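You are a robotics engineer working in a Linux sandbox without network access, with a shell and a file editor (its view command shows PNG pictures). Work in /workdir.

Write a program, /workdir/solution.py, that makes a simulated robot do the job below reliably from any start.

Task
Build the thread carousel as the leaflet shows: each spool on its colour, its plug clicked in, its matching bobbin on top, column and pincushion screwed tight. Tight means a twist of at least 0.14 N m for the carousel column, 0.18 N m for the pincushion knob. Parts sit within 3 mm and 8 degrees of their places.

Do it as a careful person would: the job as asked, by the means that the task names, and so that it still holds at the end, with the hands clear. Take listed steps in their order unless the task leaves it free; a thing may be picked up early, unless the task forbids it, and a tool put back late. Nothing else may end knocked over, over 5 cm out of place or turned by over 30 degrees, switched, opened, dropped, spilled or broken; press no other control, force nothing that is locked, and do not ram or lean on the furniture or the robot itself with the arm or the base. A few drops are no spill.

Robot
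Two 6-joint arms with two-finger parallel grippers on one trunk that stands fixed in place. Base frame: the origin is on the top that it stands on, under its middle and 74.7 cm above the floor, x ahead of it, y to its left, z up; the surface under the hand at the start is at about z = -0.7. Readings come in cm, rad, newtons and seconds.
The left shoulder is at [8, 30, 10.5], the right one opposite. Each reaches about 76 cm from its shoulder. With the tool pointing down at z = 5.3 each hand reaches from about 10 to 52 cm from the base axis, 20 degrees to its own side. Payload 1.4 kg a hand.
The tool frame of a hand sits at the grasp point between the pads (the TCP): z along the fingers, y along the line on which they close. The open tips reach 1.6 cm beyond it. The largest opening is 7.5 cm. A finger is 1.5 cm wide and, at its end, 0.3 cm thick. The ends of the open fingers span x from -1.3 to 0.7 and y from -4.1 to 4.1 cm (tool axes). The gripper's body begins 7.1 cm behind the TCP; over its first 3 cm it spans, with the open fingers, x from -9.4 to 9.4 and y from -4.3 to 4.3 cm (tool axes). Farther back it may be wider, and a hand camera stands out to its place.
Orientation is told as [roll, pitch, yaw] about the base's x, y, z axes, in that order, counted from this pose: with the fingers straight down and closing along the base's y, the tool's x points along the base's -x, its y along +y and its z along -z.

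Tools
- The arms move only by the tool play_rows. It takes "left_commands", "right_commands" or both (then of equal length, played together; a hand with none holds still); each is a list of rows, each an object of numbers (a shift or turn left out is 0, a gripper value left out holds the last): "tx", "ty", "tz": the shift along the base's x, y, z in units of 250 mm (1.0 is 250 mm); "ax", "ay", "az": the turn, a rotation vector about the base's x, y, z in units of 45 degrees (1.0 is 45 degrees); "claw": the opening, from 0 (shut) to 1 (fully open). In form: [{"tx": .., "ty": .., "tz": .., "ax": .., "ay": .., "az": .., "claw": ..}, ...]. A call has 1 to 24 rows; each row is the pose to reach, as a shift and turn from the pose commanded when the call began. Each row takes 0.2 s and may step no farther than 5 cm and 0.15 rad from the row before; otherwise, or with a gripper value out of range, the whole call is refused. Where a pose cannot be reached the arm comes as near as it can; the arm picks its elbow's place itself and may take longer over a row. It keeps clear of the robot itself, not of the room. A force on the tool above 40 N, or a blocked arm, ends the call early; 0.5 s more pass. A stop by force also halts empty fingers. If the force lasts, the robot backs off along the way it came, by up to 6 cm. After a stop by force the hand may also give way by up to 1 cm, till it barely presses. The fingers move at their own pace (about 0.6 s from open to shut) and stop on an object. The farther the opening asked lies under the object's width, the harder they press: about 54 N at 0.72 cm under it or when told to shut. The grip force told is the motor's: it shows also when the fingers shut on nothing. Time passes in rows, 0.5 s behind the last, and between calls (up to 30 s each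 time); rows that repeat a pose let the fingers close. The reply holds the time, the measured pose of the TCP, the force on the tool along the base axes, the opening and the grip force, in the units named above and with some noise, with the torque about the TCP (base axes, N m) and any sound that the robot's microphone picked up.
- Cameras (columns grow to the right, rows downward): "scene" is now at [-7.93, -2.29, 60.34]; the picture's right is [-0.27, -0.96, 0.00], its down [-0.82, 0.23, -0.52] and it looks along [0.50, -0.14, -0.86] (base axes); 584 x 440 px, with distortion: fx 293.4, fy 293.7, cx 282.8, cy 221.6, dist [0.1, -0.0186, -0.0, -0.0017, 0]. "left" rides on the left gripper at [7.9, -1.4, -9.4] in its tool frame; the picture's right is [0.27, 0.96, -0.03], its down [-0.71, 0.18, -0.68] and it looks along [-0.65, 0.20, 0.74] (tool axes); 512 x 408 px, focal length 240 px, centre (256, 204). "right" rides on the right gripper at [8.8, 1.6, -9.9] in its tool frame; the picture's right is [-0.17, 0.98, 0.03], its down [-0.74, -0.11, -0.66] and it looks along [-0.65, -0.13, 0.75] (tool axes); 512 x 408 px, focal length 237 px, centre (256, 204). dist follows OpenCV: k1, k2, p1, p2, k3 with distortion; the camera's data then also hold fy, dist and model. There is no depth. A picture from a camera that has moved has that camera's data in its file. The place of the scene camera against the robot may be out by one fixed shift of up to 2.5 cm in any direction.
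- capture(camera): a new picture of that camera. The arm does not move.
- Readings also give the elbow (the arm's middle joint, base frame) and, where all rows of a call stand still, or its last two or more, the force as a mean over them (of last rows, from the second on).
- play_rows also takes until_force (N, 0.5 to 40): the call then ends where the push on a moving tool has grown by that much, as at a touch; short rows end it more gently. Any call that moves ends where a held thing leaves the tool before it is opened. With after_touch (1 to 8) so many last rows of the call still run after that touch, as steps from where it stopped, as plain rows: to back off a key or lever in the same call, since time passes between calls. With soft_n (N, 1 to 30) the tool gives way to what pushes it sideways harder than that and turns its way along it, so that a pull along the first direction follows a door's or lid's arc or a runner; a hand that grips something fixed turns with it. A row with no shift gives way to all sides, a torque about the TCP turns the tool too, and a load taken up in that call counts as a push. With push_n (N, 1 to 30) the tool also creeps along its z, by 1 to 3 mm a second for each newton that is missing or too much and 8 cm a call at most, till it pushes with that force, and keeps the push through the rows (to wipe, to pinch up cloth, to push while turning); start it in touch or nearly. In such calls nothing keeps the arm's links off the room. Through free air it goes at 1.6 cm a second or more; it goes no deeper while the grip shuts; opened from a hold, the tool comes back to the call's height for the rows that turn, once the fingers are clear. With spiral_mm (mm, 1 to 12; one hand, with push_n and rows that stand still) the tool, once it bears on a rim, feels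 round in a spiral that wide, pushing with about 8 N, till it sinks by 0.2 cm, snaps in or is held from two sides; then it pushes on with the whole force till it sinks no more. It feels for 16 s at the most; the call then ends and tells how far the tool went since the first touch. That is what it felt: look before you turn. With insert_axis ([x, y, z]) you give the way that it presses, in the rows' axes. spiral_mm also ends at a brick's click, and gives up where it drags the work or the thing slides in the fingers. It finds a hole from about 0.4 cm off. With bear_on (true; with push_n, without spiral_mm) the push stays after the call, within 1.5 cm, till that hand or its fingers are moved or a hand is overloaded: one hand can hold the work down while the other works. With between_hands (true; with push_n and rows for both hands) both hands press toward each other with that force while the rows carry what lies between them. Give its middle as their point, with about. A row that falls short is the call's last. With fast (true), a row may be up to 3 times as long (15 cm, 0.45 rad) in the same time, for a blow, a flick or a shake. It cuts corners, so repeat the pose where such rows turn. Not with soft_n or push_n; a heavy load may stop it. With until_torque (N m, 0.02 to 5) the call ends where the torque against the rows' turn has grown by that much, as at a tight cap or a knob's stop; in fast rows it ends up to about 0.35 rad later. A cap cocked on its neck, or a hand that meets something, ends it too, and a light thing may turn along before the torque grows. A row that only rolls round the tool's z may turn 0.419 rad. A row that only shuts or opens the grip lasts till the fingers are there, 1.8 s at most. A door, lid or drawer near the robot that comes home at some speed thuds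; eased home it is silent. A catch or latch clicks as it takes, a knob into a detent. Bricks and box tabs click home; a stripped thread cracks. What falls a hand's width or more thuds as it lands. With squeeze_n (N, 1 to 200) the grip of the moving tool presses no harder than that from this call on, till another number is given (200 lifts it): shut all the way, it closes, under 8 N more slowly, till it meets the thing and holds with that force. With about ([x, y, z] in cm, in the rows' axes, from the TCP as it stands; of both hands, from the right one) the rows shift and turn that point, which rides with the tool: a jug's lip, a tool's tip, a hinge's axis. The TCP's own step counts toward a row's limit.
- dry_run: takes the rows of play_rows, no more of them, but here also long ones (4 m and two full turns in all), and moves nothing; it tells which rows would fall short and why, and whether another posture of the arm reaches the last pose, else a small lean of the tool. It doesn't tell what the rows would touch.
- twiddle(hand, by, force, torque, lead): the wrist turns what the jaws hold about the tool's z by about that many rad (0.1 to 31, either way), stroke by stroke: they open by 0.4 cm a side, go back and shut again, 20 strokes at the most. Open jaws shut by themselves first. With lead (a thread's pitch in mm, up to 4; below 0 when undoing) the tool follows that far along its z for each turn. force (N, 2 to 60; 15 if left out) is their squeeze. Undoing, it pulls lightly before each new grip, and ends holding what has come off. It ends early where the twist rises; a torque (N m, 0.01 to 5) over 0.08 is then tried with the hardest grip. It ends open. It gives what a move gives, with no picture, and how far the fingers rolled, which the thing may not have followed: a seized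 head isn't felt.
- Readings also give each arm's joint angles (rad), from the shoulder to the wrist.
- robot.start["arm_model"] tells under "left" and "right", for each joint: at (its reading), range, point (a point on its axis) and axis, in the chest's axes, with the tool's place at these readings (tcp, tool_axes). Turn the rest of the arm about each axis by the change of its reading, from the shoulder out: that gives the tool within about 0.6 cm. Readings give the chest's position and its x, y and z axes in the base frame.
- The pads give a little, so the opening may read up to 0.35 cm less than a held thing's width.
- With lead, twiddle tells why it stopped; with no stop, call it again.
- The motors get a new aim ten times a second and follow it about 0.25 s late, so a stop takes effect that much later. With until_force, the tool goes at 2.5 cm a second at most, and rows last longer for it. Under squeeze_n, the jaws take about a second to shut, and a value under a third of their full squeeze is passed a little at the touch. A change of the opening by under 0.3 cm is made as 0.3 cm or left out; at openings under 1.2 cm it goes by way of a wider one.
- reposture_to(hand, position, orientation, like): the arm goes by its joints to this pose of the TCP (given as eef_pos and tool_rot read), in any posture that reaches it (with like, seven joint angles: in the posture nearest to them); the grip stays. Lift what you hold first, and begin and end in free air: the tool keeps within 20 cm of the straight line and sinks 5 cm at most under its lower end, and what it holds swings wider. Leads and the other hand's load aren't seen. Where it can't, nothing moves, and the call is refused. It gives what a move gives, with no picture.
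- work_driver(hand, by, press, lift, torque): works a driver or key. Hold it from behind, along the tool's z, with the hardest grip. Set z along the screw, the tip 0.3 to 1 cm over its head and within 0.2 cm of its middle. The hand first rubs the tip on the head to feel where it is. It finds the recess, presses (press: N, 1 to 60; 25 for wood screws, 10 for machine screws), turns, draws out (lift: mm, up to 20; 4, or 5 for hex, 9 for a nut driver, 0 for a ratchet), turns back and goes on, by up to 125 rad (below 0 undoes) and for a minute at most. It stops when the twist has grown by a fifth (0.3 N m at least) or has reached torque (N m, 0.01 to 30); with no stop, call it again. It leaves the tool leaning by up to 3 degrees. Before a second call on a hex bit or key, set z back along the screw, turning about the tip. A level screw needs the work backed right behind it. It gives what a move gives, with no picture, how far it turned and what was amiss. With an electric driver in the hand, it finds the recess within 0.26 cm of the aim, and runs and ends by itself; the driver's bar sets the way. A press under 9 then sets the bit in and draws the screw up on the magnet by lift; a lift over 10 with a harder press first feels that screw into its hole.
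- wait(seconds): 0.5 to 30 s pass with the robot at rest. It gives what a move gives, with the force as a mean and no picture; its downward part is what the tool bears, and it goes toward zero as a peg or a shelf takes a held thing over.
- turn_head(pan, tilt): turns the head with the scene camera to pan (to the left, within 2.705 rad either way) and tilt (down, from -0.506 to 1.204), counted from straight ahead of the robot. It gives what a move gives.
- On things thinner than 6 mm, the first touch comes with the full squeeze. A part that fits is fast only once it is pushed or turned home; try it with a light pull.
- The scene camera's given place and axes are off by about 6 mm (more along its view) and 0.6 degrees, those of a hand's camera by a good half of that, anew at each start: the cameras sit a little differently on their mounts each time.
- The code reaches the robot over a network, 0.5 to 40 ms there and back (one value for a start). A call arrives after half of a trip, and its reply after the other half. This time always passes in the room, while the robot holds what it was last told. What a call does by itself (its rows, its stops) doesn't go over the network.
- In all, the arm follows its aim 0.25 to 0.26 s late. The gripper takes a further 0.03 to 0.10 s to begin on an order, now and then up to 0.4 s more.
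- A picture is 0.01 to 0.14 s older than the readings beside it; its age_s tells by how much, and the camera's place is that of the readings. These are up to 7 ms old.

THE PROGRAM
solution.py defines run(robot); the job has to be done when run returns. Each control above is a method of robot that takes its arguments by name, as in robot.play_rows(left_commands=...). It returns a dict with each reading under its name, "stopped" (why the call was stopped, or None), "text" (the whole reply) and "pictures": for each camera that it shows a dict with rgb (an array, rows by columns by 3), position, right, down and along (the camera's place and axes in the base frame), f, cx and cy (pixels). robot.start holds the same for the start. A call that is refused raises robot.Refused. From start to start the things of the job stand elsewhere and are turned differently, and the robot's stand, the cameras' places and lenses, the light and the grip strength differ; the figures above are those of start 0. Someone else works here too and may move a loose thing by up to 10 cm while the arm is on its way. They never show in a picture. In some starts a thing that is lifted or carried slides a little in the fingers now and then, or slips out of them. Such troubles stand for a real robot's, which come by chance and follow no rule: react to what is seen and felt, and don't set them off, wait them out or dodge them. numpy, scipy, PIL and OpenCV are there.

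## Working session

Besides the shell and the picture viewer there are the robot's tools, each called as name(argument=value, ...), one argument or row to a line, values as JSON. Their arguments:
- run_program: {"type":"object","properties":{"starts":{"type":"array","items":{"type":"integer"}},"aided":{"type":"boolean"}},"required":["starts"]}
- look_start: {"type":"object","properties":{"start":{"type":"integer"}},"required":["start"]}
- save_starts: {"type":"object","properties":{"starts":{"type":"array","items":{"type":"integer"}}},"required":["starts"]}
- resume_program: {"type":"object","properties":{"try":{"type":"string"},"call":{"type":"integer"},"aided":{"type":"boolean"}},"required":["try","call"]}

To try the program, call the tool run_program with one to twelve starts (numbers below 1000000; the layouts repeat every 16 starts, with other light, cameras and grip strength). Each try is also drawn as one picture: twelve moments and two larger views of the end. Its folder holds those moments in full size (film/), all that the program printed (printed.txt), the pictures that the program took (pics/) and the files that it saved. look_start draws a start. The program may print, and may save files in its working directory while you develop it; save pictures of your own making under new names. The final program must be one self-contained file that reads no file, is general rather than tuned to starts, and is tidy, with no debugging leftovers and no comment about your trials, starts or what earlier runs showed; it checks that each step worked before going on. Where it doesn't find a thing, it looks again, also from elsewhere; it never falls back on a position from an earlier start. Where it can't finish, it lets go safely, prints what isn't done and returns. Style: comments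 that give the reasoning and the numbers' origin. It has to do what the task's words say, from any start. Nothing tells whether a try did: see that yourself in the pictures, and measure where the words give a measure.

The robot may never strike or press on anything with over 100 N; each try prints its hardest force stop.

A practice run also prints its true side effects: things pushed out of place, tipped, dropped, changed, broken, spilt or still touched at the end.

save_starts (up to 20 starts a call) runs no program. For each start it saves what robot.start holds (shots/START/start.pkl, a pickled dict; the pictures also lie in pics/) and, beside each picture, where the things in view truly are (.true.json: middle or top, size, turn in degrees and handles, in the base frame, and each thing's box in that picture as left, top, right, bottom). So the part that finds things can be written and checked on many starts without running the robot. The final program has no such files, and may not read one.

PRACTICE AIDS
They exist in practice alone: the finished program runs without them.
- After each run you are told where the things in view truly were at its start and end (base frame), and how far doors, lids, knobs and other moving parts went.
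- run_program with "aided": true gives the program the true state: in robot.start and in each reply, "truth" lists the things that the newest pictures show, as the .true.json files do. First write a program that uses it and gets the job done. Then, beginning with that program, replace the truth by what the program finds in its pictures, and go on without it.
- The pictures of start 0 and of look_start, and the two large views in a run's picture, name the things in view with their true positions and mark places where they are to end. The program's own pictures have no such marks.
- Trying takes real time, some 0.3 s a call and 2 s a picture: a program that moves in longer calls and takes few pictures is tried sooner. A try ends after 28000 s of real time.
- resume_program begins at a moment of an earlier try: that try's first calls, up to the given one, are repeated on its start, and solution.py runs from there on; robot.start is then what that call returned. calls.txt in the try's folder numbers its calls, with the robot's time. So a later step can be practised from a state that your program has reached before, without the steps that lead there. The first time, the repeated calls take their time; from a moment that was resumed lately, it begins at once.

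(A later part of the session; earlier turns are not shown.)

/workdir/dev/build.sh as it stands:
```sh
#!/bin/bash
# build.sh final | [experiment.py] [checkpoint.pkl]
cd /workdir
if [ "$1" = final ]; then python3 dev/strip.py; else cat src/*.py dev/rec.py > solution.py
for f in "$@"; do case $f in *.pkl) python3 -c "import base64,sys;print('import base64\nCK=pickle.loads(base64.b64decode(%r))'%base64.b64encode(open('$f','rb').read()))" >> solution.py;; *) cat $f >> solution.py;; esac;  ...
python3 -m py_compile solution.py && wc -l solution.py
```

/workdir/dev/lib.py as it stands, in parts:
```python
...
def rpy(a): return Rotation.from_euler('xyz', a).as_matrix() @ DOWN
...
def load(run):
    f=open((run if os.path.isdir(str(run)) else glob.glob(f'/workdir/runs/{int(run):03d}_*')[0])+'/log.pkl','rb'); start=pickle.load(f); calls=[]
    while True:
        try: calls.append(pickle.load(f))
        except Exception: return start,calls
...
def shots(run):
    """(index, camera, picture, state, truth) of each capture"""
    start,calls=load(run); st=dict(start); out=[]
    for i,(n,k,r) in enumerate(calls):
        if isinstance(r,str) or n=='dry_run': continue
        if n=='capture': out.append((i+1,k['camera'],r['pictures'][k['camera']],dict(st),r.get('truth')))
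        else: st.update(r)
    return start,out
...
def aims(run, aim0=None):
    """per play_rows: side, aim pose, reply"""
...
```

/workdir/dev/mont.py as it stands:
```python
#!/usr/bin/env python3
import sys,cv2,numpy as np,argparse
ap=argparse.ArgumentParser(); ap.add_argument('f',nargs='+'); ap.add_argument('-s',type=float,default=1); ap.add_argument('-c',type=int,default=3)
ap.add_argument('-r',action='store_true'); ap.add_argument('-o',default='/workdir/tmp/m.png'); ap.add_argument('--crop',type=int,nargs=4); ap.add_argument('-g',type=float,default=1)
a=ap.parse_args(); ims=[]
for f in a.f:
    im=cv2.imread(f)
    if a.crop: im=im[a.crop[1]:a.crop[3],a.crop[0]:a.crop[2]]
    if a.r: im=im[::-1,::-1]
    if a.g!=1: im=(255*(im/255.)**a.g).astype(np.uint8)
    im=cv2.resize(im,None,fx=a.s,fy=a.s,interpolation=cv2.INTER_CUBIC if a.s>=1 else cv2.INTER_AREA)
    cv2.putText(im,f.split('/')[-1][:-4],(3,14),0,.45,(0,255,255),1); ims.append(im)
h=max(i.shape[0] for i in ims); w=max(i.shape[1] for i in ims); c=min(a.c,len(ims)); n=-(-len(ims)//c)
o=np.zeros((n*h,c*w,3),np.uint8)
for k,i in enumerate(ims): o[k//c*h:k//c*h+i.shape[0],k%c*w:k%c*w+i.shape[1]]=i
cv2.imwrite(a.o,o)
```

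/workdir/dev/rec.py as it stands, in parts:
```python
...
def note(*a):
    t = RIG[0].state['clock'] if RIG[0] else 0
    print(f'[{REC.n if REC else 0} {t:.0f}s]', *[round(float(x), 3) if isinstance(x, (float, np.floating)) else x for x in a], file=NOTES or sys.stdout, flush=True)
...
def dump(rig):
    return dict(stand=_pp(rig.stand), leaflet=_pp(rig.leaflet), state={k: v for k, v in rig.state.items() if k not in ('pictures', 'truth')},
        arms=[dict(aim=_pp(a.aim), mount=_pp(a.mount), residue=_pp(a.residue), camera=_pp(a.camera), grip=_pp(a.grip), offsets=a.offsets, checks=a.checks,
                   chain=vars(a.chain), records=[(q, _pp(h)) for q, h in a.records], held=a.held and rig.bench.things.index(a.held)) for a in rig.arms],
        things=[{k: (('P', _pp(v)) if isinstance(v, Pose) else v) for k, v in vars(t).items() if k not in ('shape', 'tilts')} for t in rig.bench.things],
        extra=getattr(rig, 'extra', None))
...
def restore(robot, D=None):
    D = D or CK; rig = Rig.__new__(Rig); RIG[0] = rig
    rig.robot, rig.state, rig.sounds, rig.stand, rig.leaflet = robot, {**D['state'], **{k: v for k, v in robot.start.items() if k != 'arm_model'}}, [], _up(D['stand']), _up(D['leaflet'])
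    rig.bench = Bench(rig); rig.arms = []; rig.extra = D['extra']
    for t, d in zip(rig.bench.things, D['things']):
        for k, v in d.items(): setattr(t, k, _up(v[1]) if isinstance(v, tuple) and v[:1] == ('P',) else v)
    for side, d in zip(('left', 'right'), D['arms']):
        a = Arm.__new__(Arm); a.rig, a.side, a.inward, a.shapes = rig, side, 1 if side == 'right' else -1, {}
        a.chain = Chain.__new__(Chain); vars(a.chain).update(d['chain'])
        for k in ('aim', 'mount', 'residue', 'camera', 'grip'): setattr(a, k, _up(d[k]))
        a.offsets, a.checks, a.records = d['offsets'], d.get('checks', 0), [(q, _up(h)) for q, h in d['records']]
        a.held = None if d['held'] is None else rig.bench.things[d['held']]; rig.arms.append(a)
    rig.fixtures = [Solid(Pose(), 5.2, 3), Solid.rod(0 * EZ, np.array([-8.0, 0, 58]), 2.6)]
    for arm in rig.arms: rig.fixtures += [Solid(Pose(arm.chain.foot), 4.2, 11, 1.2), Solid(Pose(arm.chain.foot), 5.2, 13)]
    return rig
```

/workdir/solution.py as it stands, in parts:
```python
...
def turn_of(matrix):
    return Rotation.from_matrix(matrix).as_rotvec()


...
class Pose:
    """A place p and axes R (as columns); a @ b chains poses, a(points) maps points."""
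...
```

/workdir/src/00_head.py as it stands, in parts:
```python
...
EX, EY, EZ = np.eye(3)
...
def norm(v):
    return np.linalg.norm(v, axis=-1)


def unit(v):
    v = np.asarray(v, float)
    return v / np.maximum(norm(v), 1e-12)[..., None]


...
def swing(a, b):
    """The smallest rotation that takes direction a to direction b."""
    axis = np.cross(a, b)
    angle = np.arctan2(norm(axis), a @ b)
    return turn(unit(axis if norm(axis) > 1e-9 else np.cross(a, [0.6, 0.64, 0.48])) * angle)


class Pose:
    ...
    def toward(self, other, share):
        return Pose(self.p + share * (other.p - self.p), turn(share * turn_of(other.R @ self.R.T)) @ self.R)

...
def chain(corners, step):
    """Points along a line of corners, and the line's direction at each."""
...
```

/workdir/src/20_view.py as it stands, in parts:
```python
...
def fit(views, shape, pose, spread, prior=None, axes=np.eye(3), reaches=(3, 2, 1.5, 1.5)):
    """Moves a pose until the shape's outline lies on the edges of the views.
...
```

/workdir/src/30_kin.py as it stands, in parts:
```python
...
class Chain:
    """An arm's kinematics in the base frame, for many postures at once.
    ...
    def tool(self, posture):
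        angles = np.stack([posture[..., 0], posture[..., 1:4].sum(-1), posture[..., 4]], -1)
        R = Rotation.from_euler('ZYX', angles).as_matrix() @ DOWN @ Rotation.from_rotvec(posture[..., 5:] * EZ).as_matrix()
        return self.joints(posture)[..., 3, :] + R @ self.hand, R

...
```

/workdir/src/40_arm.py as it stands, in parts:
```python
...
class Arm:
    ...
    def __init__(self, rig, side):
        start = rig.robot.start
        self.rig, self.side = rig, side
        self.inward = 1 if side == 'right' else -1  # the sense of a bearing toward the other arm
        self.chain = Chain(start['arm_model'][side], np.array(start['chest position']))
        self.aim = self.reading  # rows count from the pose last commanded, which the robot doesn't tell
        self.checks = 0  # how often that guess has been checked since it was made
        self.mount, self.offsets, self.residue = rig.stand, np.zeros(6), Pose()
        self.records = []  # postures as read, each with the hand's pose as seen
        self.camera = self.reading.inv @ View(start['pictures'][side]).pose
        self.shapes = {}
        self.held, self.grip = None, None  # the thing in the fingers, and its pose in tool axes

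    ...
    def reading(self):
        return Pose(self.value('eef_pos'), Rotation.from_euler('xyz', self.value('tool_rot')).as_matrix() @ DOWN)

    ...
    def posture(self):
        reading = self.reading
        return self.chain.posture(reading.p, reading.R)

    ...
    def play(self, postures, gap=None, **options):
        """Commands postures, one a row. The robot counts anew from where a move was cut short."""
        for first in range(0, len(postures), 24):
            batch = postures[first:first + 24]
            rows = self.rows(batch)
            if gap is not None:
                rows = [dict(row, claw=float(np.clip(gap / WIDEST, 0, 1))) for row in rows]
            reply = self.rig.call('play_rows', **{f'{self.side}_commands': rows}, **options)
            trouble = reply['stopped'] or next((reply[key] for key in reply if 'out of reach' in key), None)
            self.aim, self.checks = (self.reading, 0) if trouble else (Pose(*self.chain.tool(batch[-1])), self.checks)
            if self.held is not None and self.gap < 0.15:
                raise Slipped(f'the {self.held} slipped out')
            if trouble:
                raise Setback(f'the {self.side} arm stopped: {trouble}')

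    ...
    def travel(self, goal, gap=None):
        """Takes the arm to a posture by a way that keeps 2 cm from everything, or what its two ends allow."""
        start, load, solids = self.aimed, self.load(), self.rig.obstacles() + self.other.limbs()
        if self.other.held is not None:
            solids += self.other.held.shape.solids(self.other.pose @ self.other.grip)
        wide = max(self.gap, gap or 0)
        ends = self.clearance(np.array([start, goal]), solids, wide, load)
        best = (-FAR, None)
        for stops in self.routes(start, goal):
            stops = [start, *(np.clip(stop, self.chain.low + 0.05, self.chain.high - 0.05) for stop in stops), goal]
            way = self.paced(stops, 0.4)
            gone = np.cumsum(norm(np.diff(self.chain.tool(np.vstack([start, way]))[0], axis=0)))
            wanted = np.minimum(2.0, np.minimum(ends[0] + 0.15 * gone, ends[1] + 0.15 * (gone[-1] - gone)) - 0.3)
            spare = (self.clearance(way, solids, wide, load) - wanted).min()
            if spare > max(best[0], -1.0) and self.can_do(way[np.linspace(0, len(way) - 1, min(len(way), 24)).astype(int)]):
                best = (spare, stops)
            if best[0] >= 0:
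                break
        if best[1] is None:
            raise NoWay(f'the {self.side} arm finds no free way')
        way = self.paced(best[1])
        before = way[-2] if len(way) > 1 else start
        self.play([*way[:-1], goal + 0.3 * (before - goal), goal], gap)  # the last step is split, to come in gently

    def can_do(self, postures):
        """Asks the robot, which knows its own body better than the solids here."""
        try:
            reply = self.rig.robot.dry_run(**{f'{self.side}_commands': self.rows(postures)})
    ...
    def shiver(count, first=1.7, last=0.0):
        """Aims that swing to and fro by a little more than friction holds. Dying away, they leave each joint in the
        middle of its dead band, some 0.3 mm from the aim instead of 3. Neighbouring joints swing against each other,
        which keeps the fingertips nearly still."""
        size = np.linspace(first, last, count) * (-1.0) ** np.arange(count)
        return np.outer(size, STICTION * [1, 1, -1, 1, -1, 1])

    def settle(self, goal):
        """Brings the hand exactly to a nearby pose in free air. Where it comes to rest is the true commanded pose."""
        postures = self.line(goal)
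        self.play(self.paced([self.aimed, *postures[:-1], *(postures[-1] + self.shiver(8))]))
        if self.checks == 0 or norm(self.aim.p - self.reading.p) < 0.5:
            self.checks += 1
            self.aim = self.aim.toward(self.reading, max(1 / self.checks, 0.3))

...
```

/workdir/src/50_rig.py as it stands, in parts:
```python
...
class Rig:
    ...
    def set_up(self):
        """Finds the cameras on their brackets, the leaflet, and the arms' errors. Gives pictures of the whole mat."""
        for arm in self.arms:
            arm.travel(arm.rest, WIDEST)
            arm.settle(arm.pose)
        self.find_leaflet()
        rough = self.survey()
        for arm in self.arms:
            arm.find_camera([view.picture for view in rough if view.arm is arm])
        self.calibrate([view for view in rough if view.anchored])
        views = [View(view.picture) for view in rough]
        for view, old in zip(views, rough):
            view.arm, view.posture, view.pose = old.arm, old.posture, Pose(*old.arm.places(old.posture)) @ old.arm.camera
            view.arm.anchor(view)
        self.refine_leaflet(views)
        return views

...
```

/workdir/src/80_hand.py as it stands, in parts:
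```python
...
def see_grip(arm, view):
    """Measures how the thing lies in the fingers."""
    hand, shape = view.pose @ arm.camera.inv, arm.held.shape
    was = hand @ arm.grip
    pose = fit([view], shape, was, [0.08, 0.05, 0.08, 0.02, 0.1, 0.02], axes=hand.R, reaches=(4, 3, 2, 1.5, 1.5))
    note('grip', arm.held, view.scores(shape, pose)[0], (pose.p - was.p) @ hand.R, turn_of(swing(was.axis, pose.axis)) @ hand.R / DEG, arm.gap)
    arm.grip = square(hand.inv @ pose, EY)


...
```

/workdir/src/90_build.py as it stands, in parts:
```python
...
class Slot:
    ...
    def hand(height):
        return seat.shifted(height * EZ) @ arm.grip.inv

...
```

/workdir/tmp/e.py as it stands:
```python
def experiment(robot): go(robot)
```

View /workdir/tmp/m.png

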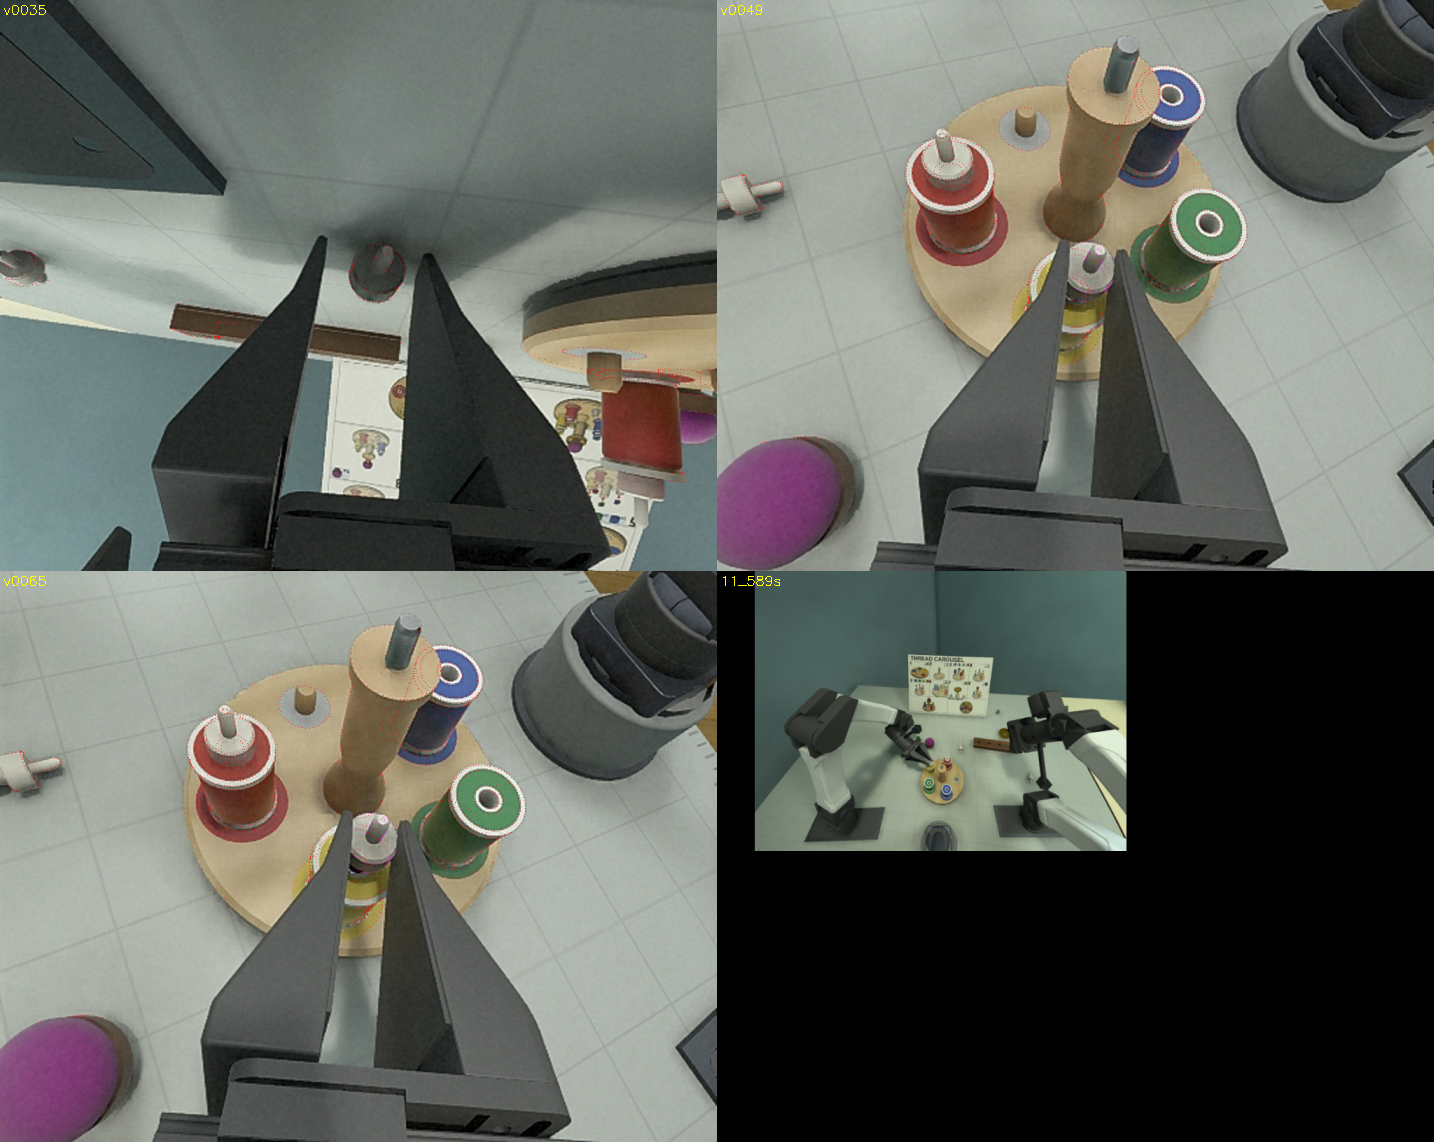

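```bash
cd /workdir && cat > tmp/a.py <<'E'
exec(open('/workdir/dev/lib.py').read())
D=pickle.load(open('runs/016_start10/ck0298.pkl','rb'))
print([d.get('checks') for d in D['arms']])
aim0={s:Pose(*d['aim']) for s,d in zip(('left','right'),D['arms'])}
st,calls=load(16)
for i,s,a,r in aims(16,aim0):
    if s=='left':
        rd=Pose(r[s+'_eef_pos'],rpy(r[s+'_tool_rot']))
        print(i,len(calls[i-1][1][s+'_commands']),(rd.p-a.p),(turn_of(rd.R@a.R.T)*1000).round(), r['stopped'])
E
python3 tmp/a.py | sed 's/  */ /g' | cut -c1-150; grep -n -A7 "def settle" runs/016_start10/solution.py
```

```text
[0, 0]
54 13 [-0.25 0.1 -0.14] [14. 1. 13.] None
56 10 [-0.02 -0.25 0.29] [ 10. -15. 5.] None
58 1 [-0.03 -0.19 0.31] [ 13. -13. 7.] None
59 6 [ 0.08 -0.45 1.18] [-12. -27. 5.] None
61 6 [ 0.23 -0.81 1.94] [-37. -41. 2.] None
63 6 [ 0.45 -1.17 2.4 ] [-59. -52. 2.] None
65 6 [ 0.64 -1.54 3.24] [-84. -65. 2.] None
67 6 [ 0.83 -1.94 4.07] [-109. -80. 2.] None
69 6 [ 1.01 -2.35 4.85] [-135. -94. -2.] None
71 6 [ 1.21 -2.65 5.48] [-155. -105. -1.] None
73 6 [-0.05 -0.18 -0.23] [22. -9. 1.] None
74 1 [-0.04 -0.18 -0.23] [20. -9. 1.] None
75 2 [-0.25 -0.03 -0.24] [15. -8. 5.] None
78 13 [-0.54 -0.2 -0.22] [ -7. 30. -10.] None
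910:    def settle(self, goal):
911-        """Brings the hand exactly to a nearby pose in free air. Where it comes to rest is the true commanded pose."""
912-        postures = self.line(goal)
913-        self.play(self.paced([self.aimed, *postures[:-1], *(postures[-1] + self.shiver(8))]))
914-        if self.checks == 0 or norm(self.aim.p - self.reading.p) < 0.5:
915-            self.checks += 1
916-            self.aim = self.aim.toward(self.reading, max(1 / self.checks, 0.3))
917-
```

```bash
cd /workdir && python3 - <<'E'
p='src/40_arm.py'; s=open(p).read()
s=s.replace("""        self.checks = 0  # how often that guess has been checked since it was made
""","""        self.sure = False  # whether that guess has been checked
""")
s=s.replace("""self.aim, self.checks = (self.reading, 0) if trouble else (Pose(*self.chain.tool(batch[-1])), self.checks)""","""self.aim, self.sure = (self.reading, False) if trouble else (Pose(*self.chain.tool(batch[-1])), self.sure)""")
s=s.replace("""gap)  # the last step is split, to come in gently
""","""gap)  # the last step is split, to come in gently
        if not self.sure:  # in free air, the hand comes to rest at the commanded pose
            self.play(goal + self.shiver(10))
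            self.aim, self.sure = self.reading, True
""")
s=s.replace('''"""Brings the hand exactly to a nearby pose in free air. Where it comes to rest is the true commanded pose."""''','''"""Brings the hand exactly to a nearby pose; False if something holds it back."""''')
s=s.replace("""        if self.checks == 0 or norm(self.aim.p - self.reading.p) < 0.5:
            self.checks += 1
            self.aim = self.aim.toward(self.reading, max(1 / self.checks, 0.3))
""","""        self.sure = norm(self.aim.p - self.reading.p) < 0.2
        if self.sure:
            self.aim = self.aim.toward(self.reading, 0.3)
        else:
            note('UNSETTLED', self.reading.p - self.aim.p)
        return self.sure
""")
open(p,'w').write(s)
p='src/50_rig.py'; s=open(p).read()
s=s.replace("""            arm.settle(arm.pose)
""","")
open(p,'w').write(s)
p='src/80_hand.py'; s=open(p).read()
s=s.replace("""    pose = fit([view], shape, was, [0.08, 0.05, 0.08, 0.02, 0.1, 0.02], axes=hand.R, reaches=(4, 3, 2, 1.5, 1.5))
""","""    axes = hand.R @ swing(EZ, unit((arm.grip.p - arm.camera.p) * [1, 0, 1]))
    pose = fit([view], shape, was, [0.08, 0.05, 0, 0.02, 0.1, 0.02], axes=axes, reaches=(4, 3, 2, 1.5, 1.5))
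""")
open(p,'w').write(s)
p='dev/rec.py'; s=open(p).read()
s=s.replace("checks=a.checks,","").replace("a.offsets, a.checks, a.records = d['offsets'], d.get('checks', 0),","a.offsets, a.sure, a.records = d['offsets'], False,")
open(p,'w').write(s)
E
dev/build.sh dev/x_4.py tmp/e.py runs/016_start10/ck0376.pkl
```

```text
1869 solution.py
```

resume_program(
  try="016_start10",
  call=376,
  aided=true,
)

```text
start 10: the program ran to its end; ended at 650 s after 111 calls; force stops 0; side effects: tc plug1 is still touched; picture: runs/020_start10/film.png
truly, at the start (base frame, cm): carousel base middle [18.8, -1.0, 1.8], turned 0.0 degrees; red silk spool middle [45.0, 28.1, 1.9], turned 163.0 degrees; red silk bobbin middle [39.6, 22.2, 0.2], turned -151.0 degrees; yellow silk spool middle [37.4, 29.6, 1.9], turned -110.0 degrees; yellow silk bobbin middle [50.5, 22.7, 0.2], turned 177.0 degrees; green silk spool middle [32.5, 42.1, 1.9], turned -120.0 degrees; green silk bobbin middle [38.8, 10.2, 0.2], turned 156.0 degrees; blue silk spool middle [22.9, -28.1, 1.9], turned 105.0 degrees; blue silk bobbin middle [44.2, 13.3, 0.2], turned 154.0 degrees; quilting thimble middle [55.7, -32.1, 0.7], turned 64.0 degrees; brass dish middle [40.9, -31.8, 0.3], turned -36.0 degrees; bobbin plug middle [50.5, -11.0, 0.5], turned -45.0 degrees; bobbin plug middle [32.7, -9.6, 0.5], turned 122.0 degrees; bobbin plug middle [15.4, -20.8, 0.5], turned -151.0 degrees; bobbin plug middle [19.5, -35.2, 0.5], turned -139.0 degrees; carousel column middle [38.0, -1.6, 1.2], turned 163.0 degrees
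truly, at the end (base frame, cm): carousel base middle [18.8, -1.1, 1.8], turned -2.0 degrees; red silk spool middle [24.0, -3.0, 3.9], turned 145.0 degrees; yellow silk spool middle [22.2, 3.3, 3.9], turned 151.0 degrees; yellow silk bobbin middle [50.5, 22.7, 0.2], turned 177.0 degrees; green silk spool middle [15.6, 3.5, 3.9], turned 163.0 degrees; green silk bobbin middle [38.8, 10.2, 0.2], turned 156.0 degrees; blue silk spool middle [13.4, -2.6, 3.9], turned 150.0 degrees; blue silk bobbin middle [44.2, 13.3, 0.2], turned 154.0 degrees; quilting thimble middle [55.7, -32.1, 0.7], turned 64.0 degrees; brass dish middle [40.9, -31.8, 0.3], turned -36.0 degrees; bobbin plug middle [24.0, -3.0, 6.6], turned -87.0 degrees; bobbin plug middle [15.5, 3.4, 8.2], turned 61.0 degrees; bobbin plug middle [22.2, 3.3, 6.6], turned 73.0 degrees; bobbin plug middle [19.5, -35.2, 0.5], turned -139.0 degrees; carousel column middle [18.8, -1.1, 6.8], turned -75.0 degrees; pincushion knob middle [34.7, 4.5, 2.1], turned -95.0 degrees
solution.py", line 1618, in fit_on
    raise Setback(f'the {thing} does not go onto its post')
<run_path>.Setback: the plug does not go onto its post

real 195 in calls 184 cpu 12 calls 111
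```

```bash
cd /workdir && W=130 dev/n 020 'File|\^|carousel|follow|grip|sighted|inspect' | tail -120
```

```text
[0 484s] CHECKPOINT 376 before 6 yellow plug
[4 489s] plan plug 3.453 right .832 .581 110.0 [14.53 -11.67 .9]
[12 505s] at grasp [-. -.05 -.]
[13 506s] gap 1.66 57.0
[27 522s] plan plug 1.96 left .832 1.128 60.0 None
[36 536s] UNSETTLED [-.01 -.08 .26]
[37 536s] at grasp [.18 .13 .19]
[38 537s] gap 1.62 56.6
[44 546s] align [.33 -.13 2.62] [.01 .03 1.]
[46 548s] align [-.03 .14 -.] [.02 .01 1.]
[47 551s] UNSETTLED [.02 -. -.21]
[48 551s] align [.01 .02 -.23] [.02 . 1.]
[49 554s] entered 0 [.08 -.04 -.27] [4.8, .6, .5]
[52 559s] sunk [.01 -.02 .52] [4.0, 1.3, 1.1]
[55 561s] height plug .724 .637 [([24.0, -3.1, 6.6], -87.0, 1), ([22.2, 3.3, 7.0], 66.0, 4)]
[55 561s] press .743 left
[62 571s] height .512 .344 [.02 -.03 -.01]
[64 574s] push 10 .4 [.2, -.4, 8.0] [-.05 .07 -.07] []
[65 574s] reply play_rows None {'heard': 'snap'}
[65 575s] push 17 .4 [1.5, -1.4, 14.4] [-.01 .11 -.51] ['snap']
[69 579s] height .602 -.104
[69 579s] CHECKPOINT 445 before 7 green plug
[74 585s] plan plug 2.663 left 1.128 1.535 60.0 None
[80 595s] UNSETTLED [.1 -.04 .45]
[83 598s] at grasp [.08 -.02 .1]
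[84 599s] gap 1.62 56.4
[89 605s] align [.32 -.04 2.93] [-.06 -.01 1.]
[91 608s] align [-.07 -.02 .13] [-.01 -.01 1.]
[92 611s] entered 0 [.01 -.22 .12] [.4, .8, 2.9]
[93 614s] entered .15 [-.02 -.25 .13] [-.4, .1, 1.8]
[94 618s] entered .3 [-.05 -.15 -.06] [-.9, .3, 1.3]
[96 620s] align [.14 .07 -.17] [-. -.01 1.]
[98 622s] align [.09 -.05 -.03] [-.01 -.02 1.]
[100 624s] align [.11 -.04 .02] [-. -. 1.]
[102 627s] align [.02 -.04 .04] [-.01 . 1.]
[103 630s] entered 0 [.05 -.22 .13] [1.6, 1.7, 2.6]
[104 633s] entered .15 [.05 -.22 .13] [.0, .5, 2.3]
[105 636s] entered .3 [.05 -.22 .14] [.3, .8, 1.7]
[107 639s] align [-. . -.09] [. -.01 1.]
[108 642s] entered 0 [.1 -.22 .12] [2.0, 1.0, 2.0]
[109 645s] entered .15 [.05 -.23 .12] [1.2, .7, 1.0]
[110 648s] entered .3 [.02 -.25 .15] [-1.1, -.2, 1.4]
[111 650s] Traceback (most recent call last):
 try: globals().get('experiment', _run)(REC)
 def experiment(robot): go(robot)
 if not s.done and (only is None or k in only): checkpoint(rig,f'before {k} {s}'); fill(rig,s)
 fit_on(place, slot)
 raise Setback(f'the {thing} does not go onto its post')
<run_path>.Setback: the plug does not go onto its post
```

```bash
cd /workdir && cat > tmp/a.py <<'E'
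exec(open('/workdir/dev/lib.py').read())
D=pickle.load(open('runs/016_start10/ck0376.pkl','rb'))
D0=pickle.load(open('runs/016_start10/ck0298.pkl','rb'))
aim0={s:Pose(*d['aim']) for s,d in zip(('left','right'),D0['arms'])}
aims(16,aim0)
ch={}
for s,d in zip(('left','right'),D['arms']):
    c=Chain.__new__(Chain); vars(c).update(d['chain']); ch[s]=c
st,calls=load(20)
for i,s,a,r in aims(20,aim0):
    if s=='left':
        rd=Pose(r[s+'_eef_pos'],rpy(r[s+'_tool_rot'])); q=ch[s].posture(rd.p,rd.R)
        print(i,len(calls[i-1][1][s+'_commands']),(rd.p-a.p),((q-ch[s].posture(a.p,a.R))*1000).round(),q, r[s+'_ft_force'])
E
python3 tmp/a.py | sed 's/  */ /g' | cut -c1-150 | head -56; python3 dev/mont.py runs/020_start10/v0{083,091,102,107}.jpg -c 2 -s 1 --crop 250 200 750 560 2>&1 | tail -1
```

```text
31 16 [-0.4 0.34 -0.17] [ 2. -11. 17. -0. -29. -5.] [-1.51 -1.05 1.16 -0.37 0.5 -1.17] [0.0, -0.6, 1.6]
32 10 [-0.39 -0.01 -0.38] [ -1. 1. 9. -7. -19. -9.] [-1.52 -1.04 1.15 -0.38 0.51 -1.17] [0.5, 0.8, -1.0]
34 10 [-0.44 -0.05 -0.2 ] [ -2. -1. 5. -4. -21. -11.] [-1.52 -1. 1.2 -0.46 0.53 -1.16] [0.1, 1.5, 0.8]
36 9 [-0.41 -0.1 -0.07] [ -3. -1. 2. -1. -17. -11.] [-1.52 -0.97 1.24 -0.53 0.54 -1.17] [0.3, 1.9, -1.0]
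38 1 [-0.42 -0.1 -0.09] [ -3. -1. 2. -2. -17. -11.] [-1.52 -0.97 1.24 -0.53 0.54 -1.17] [0.6, -1.6, 0.1]
39 2 [-0.39 0.12 -1.52] [ -1. 21. 20. -20. -19. -6.] [-1.52 -0.99 1.17 -0.43 0.54 -1.16] [-0.9, 0.1, -3.9]
42 22 [-0.51 -0.06 -0.02] [ -7. -27. 38. -41. -12. -16.] [-0.42 -1.28 1.76 -0.18 -1.03 -1.18] [-1.6, -0.2, 2.4]
43 10 [-0.45 -0.14 -0.27] [ -6. -11. 40. -43. -24. -20.] [-0.42 -1.27 1.76 -0.18 -1.04 -1.18] [2.8, 0.6, 0.6]
45 9 [-0.47 -0.03 -0.26] [ -4. -12. 41. -41. -20. -21.] [-0.43 -1.25 1.83 -0.29 -1.01 -1.21] [0.4, 0.9, 0.4]
47 8 [-0.44 -0.11 -0.48] [ -5. -1. 39. -43. -22. -24.] [-0.43 -1.25 1.83 -0.3 -1. -1.23] [1.7, 0.5, -1.7]
49 10 [-0.35 -0.13 0.14] [ -3. -11. 30. -27. -31. -18.] [-0.43 -1.25 1.84 -0.33 -1. -1.23] [4.8, 0.6, 0.5]
50 6 [-0.31 -0.77 1.72] [ -5. -24. 22. -12. -101. -18.] [-0.44 -1.24 1.85 -0.35 -0.98 -1.23] [1.8, -0.2, 5.9]
51 6 [-0.17 -1.62 3.82] [ -2. -34. 6. 22. -200. -16.] [-0.44 -1.23 1.85 -0.36 -0.98 -1.23] [2.7, 0.8, 10.1]
52 6 [-0.41 -0.13 -0.21] [ -5. -2. 32. -33. -27. -21.] [-0.44 -1.23 1.85 -0.35 -0.99 -1.23] [4.0, 1.3, 1.1]
53 1 [-0.4 -0.1 -0.21] [ -3. -2. 33. -32. -26. -21.] [-0.44 -1.23 1.85 -0.35 -0.99 -1.23] [2.9, 0.3, -0.5]
54 4 [-0.46 -0.07 -0.82] [ -4. 2. 49. -54. -23. -23.] [-0.43 -1.29 1.8 -0.23 -0.99 -1.23] [-0.8, -0.2, -3.4]
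58 18 [-0.54 -0.11 -0.18] [ -6. -4. 13. -4. -14. -18.] [-1. -1.44 1.41 -0.15 -0.04 -0.12] [-2.6, 5.5, -2.7]
59 10 [-0.49 -0.07 -0.5 ] [ -7. 12. 7. 3. -10. -12.] [-1. -1.43 1.4 -0.14 -0.04 -0.11] [0.2, 0.2, -2.6]
61 10 [-0.45 -0.02 -0.43] [ -5. 17. -2. 11. -10. -13.] [-1. -1.43 1.53 -0.29 -0.04 -0.11] [0.6, -0.9, 0.3]
63 1 [-0.46 -0.03 -0.42] [ -7. 17. -2. 11. -8. -12.] [-1. -1.43 1.53 -0.29 -0.03 -0.11] [1.7, -1.8, 1.0]
64 6 [-0.11 -0.89 1.27] [ -8. -17. -32. 9. -16. -14.] [-1. -1.43 1.54 -0.29 -0.03 -0.11] [0.2, -0.4, 8.0]
65 6 [ 0.22 -1.56 2.03] [ -6. -35. -43. -4. -25. -13.] [-1. -1.42 1.55 -0.3 -0.03 -0.1 ] [1.5, -1.4, 14.4]
66 6 [-0.46 -0.01 -0.77] [ -6. 20. 8. 1. -9. -10.] [-1. -1.42 1.54 -0.3 -0.04 -0.1 ] [0.8, -0.6, -0.7]
67 1 [-0.49 -0.03 -0.77] [ -8. 20. 8. 1. -9. -10.] [-1. -1.42 1.54 -0.3 -0.04 -0.1 ] [0.9, 0.1, -2.3]
68 2 [-0.41 -0.05 -1.03] [ -5. 19. 19. -10. -9. -16.] [-1. -1.43 1.46 -0.21 -0.04 -0.1 ] [-0.3, 0.3, -3.7]
71 8 [-0.53 -0.27 -0.19] [ -4. 4. -2. 23. -14. -10.] [-0.16 -2.25 1.99 -0.24 -0. -0.01] [2.6, -4.0, 4.9]
78 14 [-0.64 0.37 -0.11] [ 4. -17. 22. 7. -34. 0.] [-1.09 -1.02 1.09 -0.41 0.48 -0.97] [-5.5, 11.6, -2.4]
80 10 [-0.38 -0.1 -0.03] [ -0. -7. 7. -0. -22. -10.] [-1.1 -0.99 1.2 -0.56 0.5 -0.99] [-1.3, 3.7, -0.7]
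82 9 [-0.44 -0.07 -0.32] [ -2. -2. 12. -5. -19. -9.] [-1.1 -0.96 1.25 -0.63 0.5 -0.99] [-0.6, 2.0, 0.1]
84 1 [-0.42 -0.06 -0.33] [ -1. -2. 13. -7. -20. -9.] [-1.1 -0.96 1.25 -0.64 0.5 -0.99] [-1.1, 2.6, 0.2]
85 3 [-0.5 -0.02 -1.46] [ -1. 20. 17. -12. -24. -11.] [-1.1 -0.98 1.17 -0.53 0.5 -0.99] [-0.8, 1.1, -2.6]
88 23 [-0.48 -0.2 -0.12] [-15. -34. 42. -73. -12. -47.] [-0.53 -1.51 2.06 -0.38 -1.1 -1.35] [-1.1, -0.7, 2.6]
90 9 [-0.55 -0.09 -0.28] [-12. -9. 41. -59. -25. -34.] [-0.52 -1.41 2.12 -0.49 -1.13 -1.35] [-1.5, -0.5, 0.9]
92 12 [-0.47 -0.24 0.41] [-12. -16. 33. -45. -46. -40.] [-0.52 -1.38 2.13 -0.52 -1.16 -1.34] [0.4, 0.8, 2.9]
93 14 [-0.47 -0.23 0.4 ] [-10. -9. 39. -52. -60. -38.] [-0.52 -1.37 2.14 -0.53 -1.18 -1.34] [-0.4, 0.1, 1.8]
94 14 [-0.51 -0.16 0.22] [-10. -9. 38. -49. -48. -33.] [-0.52 -1.37 2.13 -0.52 -1.16 -1.34] [-0.9, 0.3, 1.3]
95 8 [-0.46 -0.08 -0.5 ] [-10. -7. 44. -69. -18. -45.] [-0.52 -1.4 2.12 -0.49 -1.13 -1.35] [1.1, 0.4, -0.9]
97 8 [-0.41 -0.11 -0.46] [-10. -7. 43. -71. -20. -43.] [-0.52 -1.39 2.12 -0.49 -1.14 -1.34] [6.2, 1.5, -2.8]
99 8 [-0.45 -0.15 -0.41] [-12. -6. 41. -68. -23. -45.] [-0.52 -1.38 2.11 -0.48 -1.16 -1.32] [0.6, -0.1, -0.6]
101 8 [-0.43 -0.1 -0.41] [-10. -5. 42. -70. -24. -37.] [-0.52 -1.38 2.12 -0.48 -1.16 -1.32] [-2.2, -0.1, -0.1]
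103 12 [-0.37 -0.25 0.37] [-11. -9. 34. -50. -53. -38.] [-0.52 -1.35 2.13 -0.51 -1.19 -1.31] [1.6, 1.7, 2.6]
104 14 [-0.39 -0.23 0.37] [-10. -16. 41. -61. -54. -45.] [-0.52 -1.35 2.13 -0.52 -1.19 -1.32] [0.0, 0.5, 2.3]
105 14 [-0.39 -0.24 0.38] [-11. -12. 36. -53. -53. -35.] [-0.52 -1.35 2.13 -0.51 -1.19 -1.31] [0.3, 0.8, 1.7]
106 8 [-0.43 -0.14 -0.48] [-11. -3. 42. -70. -22. -46.] [-0.52 -1.37 2.12 -0.48 -1.16 -1.32] [0.4, -0.2, -0.4]
108 11 [-0.34 -0.26 0.34] [-11. -13. 34. -55. -49. -41.] [-0.52 -1.35 2.13 -0.51 -1.19 -1.31] [2.0, 1.0, 2.0]
109 14 [-0.38 -0.25 0.34] [-11. -14. 40. -63. -54. -45.] [-0.52 -1.35 2.13 -0.52 -1.19 -1.32] [1.2, 0.7, 1.0]
110 14 [-0.41 -0.26 0.37] [-12. -14. 40. -63. -56. -43.] [-0.52 -1.35 2.13 -0.52 -1.2 -1.32] [-1.1, -0.2, 1.4]
111 8 [-0.41 -0.13 -0.52] [-10. -0. 41. -70. -23. -40.] [-0.52 -1.37 2.12 -0.48 -1.16 -1.31] [0.8, -0.4, 0.0]
```

View /workdir/tmp/m.png

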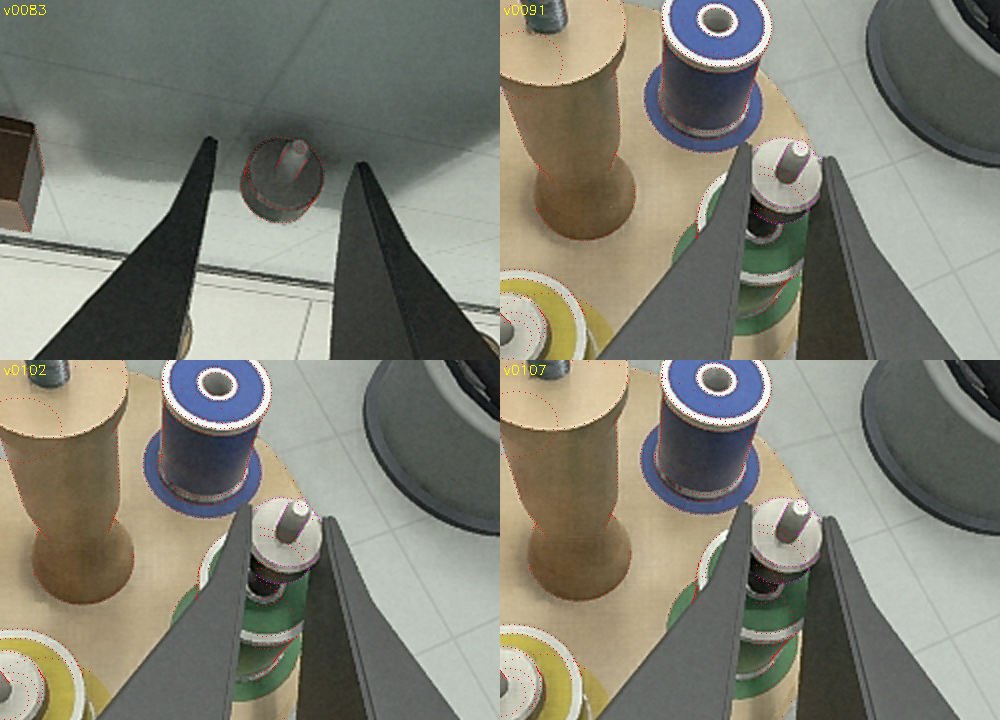

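```bash
cd /workdir && cat > tmp/a.py <<'E'
exec(open('/workdir/dev/lib.py').read())
st,S=shots(20)
for i,c,p,s,T in S:
    if i>=44 and i not in range(56,85):
        print(i,[(t['name'][:3],t['centre'],t['tilt'],t['foot_top_z'],t['size']) for t in T if (t['name'].endswith('plug') and t['centre'][2]>6.8) or t['name'].startswith('green silk s' if i>60 else 'yellow silk s')])
E
python3 tmp/a.py | sed 's/  */ /g' | cut -c1-200; W=130 dev/n 020 | grep -E '^\[(8[3-9]|9[0-8]) '
```

```text
44 [('yel', [22.2, 3.3, 3.9], 0, [1.6, 6.1], [3.3, 3.3, 4.5]), ('bob', [22.5, 3.1, 10.9], 2, [9.0, 12.8], [1.8, 1.8, 3.7])]
46 [('yel', [22.2, 3.3, 3.9], 0, [1.6, 6.1], [3.3, 3.3, 4.5]), ('bob', [22.2, 3.4, 8.3], 3, [6.4, 10.2], [1.8, 1.8, 3.7])]
48 [('yel', [22.2, 3.3, 3.9], 0, [1.6, 6.1], [3.3, 3.3, 4.5]), ('bob', [22.2, 3.3, 8.1], 4, [6.1, 10.0], [1.8, 1.8, 3.7])]
55 [('yel', [22.2, 3.3, 3.9], 0, [1.6, 6.1], [3.3, 3.3, 4.5]), ('bob', [22.2, 3.3, 7.0], 4, [5.0, 8.9], [1.8, 1.8, 3.7])]
86 [('gre', [15.7, 3.5, 3.9], 0, [1.6, 6.1], [3.3, 3.3, 4.5])]
89 [('gre', [15.7, 3.5, 3.9], 0, [1.6, 6.1], [3.3, 3.3, 4.5]), ('bob', [15.8, 3.3, 11.1], 3, [9.2, 13.0], [1.8, 1.8, 3.7])]
91 [('gre', [15.7, 3.5, 3.9], 0, [1.6, 6.1], [3.3, 3.3, 4.5]), ('bob', [15.5, 3.4, 8.3], 3, [6.4, 10.2], [1.8, 1.8, 3.7])]
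96 [('gre', [15.7, 3.6, 4.2], 2, [1.9, 6.5], [3.3, 3.3, 4.5]), ('bob', [15.7, 3.5, 8.0], 3, [6.1, 9.9], [1.8, 1.8, 3.7])]
98 [('gre', [15.6, 3.5, 4.3], 2, [2.0, 6.6], [3.3, 3.3, 4.5]), ('bob', [15.7, 3.4, 8.2], 3, [6.3, 10.1], [1.8, 1.8, 3.7])]
100 [('gre', [15.6, 3.5, 3.9], 0, [1.6, 6.1], [3.3, 3.3, 4.5]), ('bob', [15.6, 3.4, 8.2], 4, [6.3, 10.1], [1.8, 1.8, 3.7])]
102 [('gre', [15.6, 3.5, 3.9], 0, [1.6, 6.1], [3.3, 3.3, 4.5]), ('bob', [15.5, 3.4, 8.2], 4, [6.3, 10.2], [1.8, 1.8, 3.7])]
107 [('gre', [15.6, 3.5, 3.9], 0, [1.6, 6.1], [3.3, 3.3, 4.5]), ('bob', [15.5, 3.4, 8.1], 4, [6.2, 10.0], [1.8, 1.8, 3.7])]
[83 598s] follow plug .654 [.06 -.01 .] .534 True
[83 598s] at grasp [.08 -.02 .1]
[84 599s] gap 1.62 56.4
[86 600s] grip plug .633 [-.01 .03 -.01] [.36 -2.72 .6] 1.62
[89 605s] carousel .861 [-.02 -.01 -.07] [.07 -.04 -.17] True
[89 605s] grip plug .707 [.01 -.02 .01] [.12 -.75 .2] 1.62
[89 605s] sighted green spool .909 [-.02 -.02 .]
[89 605s] align [.32 -.04 2.93] [-.06 -.01 1.]
[91 608s] carousel .818 [.02 -. -.06] [.07 -.05 -.02] True
[91 608s] grip plug .671 [-. -.01 -.] [.14 -.65 .26] 1.62
[91 608s] sighted green spool .743 [. -.02 .]
[91 608s] align [-.07 -.02 .13] [-.01 -.01 1.]
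[92 611s] entered 0 [.01 -.22 .12] [.4, .8, 2.9]
[93 614s] entered .15 [-.02 -.25 .13] [-.4, .1, 1.8]
[94 618s] entered .3 [-.05 -.15 -.06] [-.9, .3, 1.3]
[96 620s] carousel .835 [. .01 -.05] [.12 -.03 -.05] True
[96 620s] grip plug .662 [. -. .] [.1 -.13 .19] 1.62
[96 620s] sighted green spool .771 [-. -.03 .]
[96 620s] align [.14 .07 -.17] [-. -.01 1.]
[98 622s] carousel .823 [-.01 -.01 -.06] [.06 -.06 .] True
[98 622s] grip plug .617 [-. -.01 -.] [.01 -.73 -.02] 1.62
[98 622s] sighted green spool .61 [.06 .02 -.]
[98 622s] align [.09 -.05 -.03] [-.01 -.02 1.]
```

```bash
cd /workdir && cat dev/fitparts.py | head -60; python3 - <<'E'
import json,glob
T={}
for f in glob.glob('/workdir/shots/[0-3]/pics/*.true.json'):
    for t in json.load(open(f))['things']: T[t['name']]=t['size']
print(T)
E
```

```text
exec(open('/workdir/dev/lib.py').read())
L=pickle.load(open('/workdir/runs/005_start10/log.pkl','rb'))
M=Pose([-2.2,-3.1,.4],turn(EZ*6.3*DEG))
views=[]
for i,e in enumerate(L):
    if e[0]!='pic': continue
    v=View(e[3]); v.pose=M@v.pose; P=pose_on_grid(v)
    if P is None: print('no grid',i); continue
    v.pose=P; v.tag=e[2]; v.i=i
    g=v.image; dark=((g.max(2)<62)&(g.max(2)-g.min(2)<14)).astype(np.uint8); dark=cv2.morphologyEx(dark,cv2.MORPH_OPEN,np.ones((5,5)))
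    n,lab=cv2.connectedComponents(dark); keep=np.isin(lab,[k for k in np.unique(lab[-3]) if k])
    v.clear[cv2.dilate(keep.astype(np.uint8),np.ones((7,7)))>0]=0
    views.append(v)
def spool(r=1.65,rb=1.57,t=.2,H=4.5,rl=1.42,ri=.6,b=.4): return Lathe([(r,0),(r,t),(rb,t),(rb,H-t),(r,H-t),(r,H)],[(r,0),(rb,t),(r,H-t),(r,H),(rl,H),(ri,H),(b,H)])
def bobbin(r=.96,h0=.08,h1=1.09,b=.38): return Lathe([(0,0),(0,h0),(r,h0),(r,h1),(0,h1),(0,1.17)],[(r,h0),(r,h1),(b,h1)])
def thimble(r0=1.,r1=.74,h1=1.95,H=2.15): return Lathe([(r0,0),(r1,h1),(.4,H-.04),(0,H)],[(r0,0),(r1,h1)])
def dish(r=2.9,H=1.4,ri=2.65,b=.42,t=.3):
    s=Lathe([(r,0),(r,H)],[(r,0),(r,H),(ri,H)]); o=s.outline
    s.outline=lambda e,g: joined([o(e,g),ring((t-H/2)*EZ,b,.08)]); return s
def plug(rt=.18,ht=.35,rs=.36,h0=1.4,rc=.9,h1=2.3,rp=.26,hp=3.45,rq=.15,H=3.7): return Lathe([(rt,0),(rs,ht),(rs,h0),(rc,h0),(rc,h1),(rp,h1),(rp,hp),(rq,H)],[(rt,0),(rc,h0),(rc,h1),(rq,H)])
def column(r0=1.6,h0=.6,r1=1.1,h1=1.8,r2=1.,h2=2.8,r3=1.25,h3=4.2,r4=1.25,h4=7.5,r9=1.5,h5=8.5,h=8.8,rs=.35,H=10.3):
    return Lathe([(r0,0),(r0,h0),(r1,h1),(r2,h2),(r3,h3),(r4,h4),(r9,h5),(r9,h),(rs,h),(rs,H)],[(r0,0),(r9,h),(rs,H)])
def knob(rn=1.1,h0=1.5,rc=2.1,h1=2.6,rb=2.05,hc=3.3,H=4.9): return Lathe([(rn,0),(rn,h0),(rc,h0),(rc,h1)]+[(rb*np.cos(a*DEG),hc+(H-hc)*np.sin(a*DEG)) for a in (-15,0,15,30,45,60,75,90)],[(rn,0),(rc,h0),(rc,h1)])
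def base(R=8.4,h=1.8,Rt=8.1,hb=1.4,d=5.6,rd=2.0,rg=1.2,rp=.32,hp=4.0,rq=.5,hq=3.2,hs=2.8,a=72.,b=144.):
    class B:
        least_seen=.3
        def outline(s,eye,g):
            o=[ring(h*EZ,Rt,.3),ring(hs*EZ,.3,.1)]; P,T=ring(hb*EZ,R,.3); o.append((P,T))
            for an in (a,b,-b,-a):
                c=d*heading(an*DEG); o.append(ring(c+h*EZ,rd,.12)); l=Lathe([(rp,0),(rp,hp-h),(.15,4.4-h)],[(.15,4.4-h)]); c=c+(4.4+h)/2*EZ; P,T=l.outline(eye-c,g); o.append((P+c,T))
            c=d*EX; o.append(ring(c+h*EZ,rg,.12)); l=Lathe([(rq,0),(rq,hq-h)],[(rq,hq-h),(rq,0)]); c=c+(hq+h)/2*EZ; P,T=l.outline(eye-c,g); o.append((P+c,T))
            return joined(o)
    return B()
ims=[]
import inspect
for fn,p,lying,half in ((thimble,(55.7,-32.1,.675),0,2),(column,(38,-1.6,1.15),91,6),(knob,(34.7,4.5,2.05),0,3.3),(base,(18.8,-1,-.4),0,8)):
    p=M(np.array(p)); vs=[v for v in views if norm(v.pose.p-p)<(30 if fn in (base,column) else 23) and v.shows(p)]
    names=list(inspect.signature(fn).parameters); x0=np.array(fn.__defaults__); x=x0.copy(); sh=fn()
    cands=[Pose(p,turn(EZ*a*DEG)@turn(EY*lying*DEG)) for a in range(0,360,8)] if lying else [Pose(p,M.R@turn(-EZ*90*DEG))]
    sh_=lattice(.8,.07); best=max(((sum(v.scores(sh,c,sh_,1) for v in vs),c) for c in cands),key=lambda r:r[0].max()); P=best[1].shifted(sh_[best[0].argmax()])
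    for reach in (8,8,6,6,)*(fn is base)+(4,4,3,3,2,2,2,1.5,1.5,1.5,1.5):
        n=len(x); sp=np.r_[np.full(n,.3),5,5,.3 if lying else .001,[.2 if lying else 1e-4]*2,.2]; 
        if fn is base: sp[n-2:n]=5
        H=np.diag(1/sp**2); g=np.r_[(x0-x)/sp[:n]**2,np.zeros(6)]
        for v in vs:
            pts,uv,nr=v.trace(fn(*x),P); off,w=v.nearest_edges(uv,nr,reach); w=w/(1+(off/.35/reach)**2); J=[]
            for i in range(n+6):
                e=np.eye(n+6)[i]*1e-5; u2=v.trace(fn(*(x+e[:n])),Pose(P.p+e[n:n+3],turn(e[n+3:])@P.R))[1]
                J.append(((u2-uv)*nr).sum(1)/1e-5 if u2.shape==uv.shape and np.abs(u2-uv).max()<.1 else 0*off)
            J=np.array(J).T; H+=J.T@(J*w[:,None]); g+=J.T@(w*off)
        e=np.linalg.solve(H,g); x=x+e[:n]; P=Pose(P.p+e[n:n+3],turn(e[n+3:])@P.R)
        if not lying and fn is not base: P.p[2]=fn(*x).height/2
    sh=fn(*x); print(fn.__name__,len(vs),' '.join(f'{a}={b:.3f}' for a,b in zip(names,x)),M.inv(P.p),np.arccos(P.axis[2])/DEG,np.array([v.scores(sh,P)[0] for v in vs]))
    E=np.array([fit([v],sh,P,[1,1,1,1e-4,1e-4,.1]).p-P.p for v in vs]); print('   single-view 3D rms mm',np.sqrt((E**2).mean(0))*10)
    vs.sort(key=lambda v:norm(v.pose.p-p)); ims+=[crop(v,P.p,half,[(sh,P)],size=480,label=v.i) for v in vs if (fn,v.i) in ((base,131),(base,122),(base,93),(knob,117),(knob,111),(column,114),(column,76),(thimble,25))]
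sheet(ims,4)
{'carousel base': [16.8, 16.8, 4.4], 'red silk spool': [3.3, 3.3, 4.5], 'red silk bobbin': [2.1, 2.1, 1.2], 'yellow silk spool': [3.3, 3.3, 4.5], 'yellow silk bobbin': [2.1, 2.1, 1.2], 'green silk spool': [3.3, 3.3, 4.5], 'green silk bobbin': [2.1, 2.1, 1.2], 'blue silk spool': [3.3, 3.3, 4.5], 'blue silk bobbin': [2.1, 2.1, 1.2], 'quilting thimble': [2.0, 2.0, 2.2], 'brass dish': [5.8, 5.8, 1.4], 'bobbin plug': [1.8, 1.8, 3.7], 'carousel column': [3.2, 3.2, 10.3]}
```

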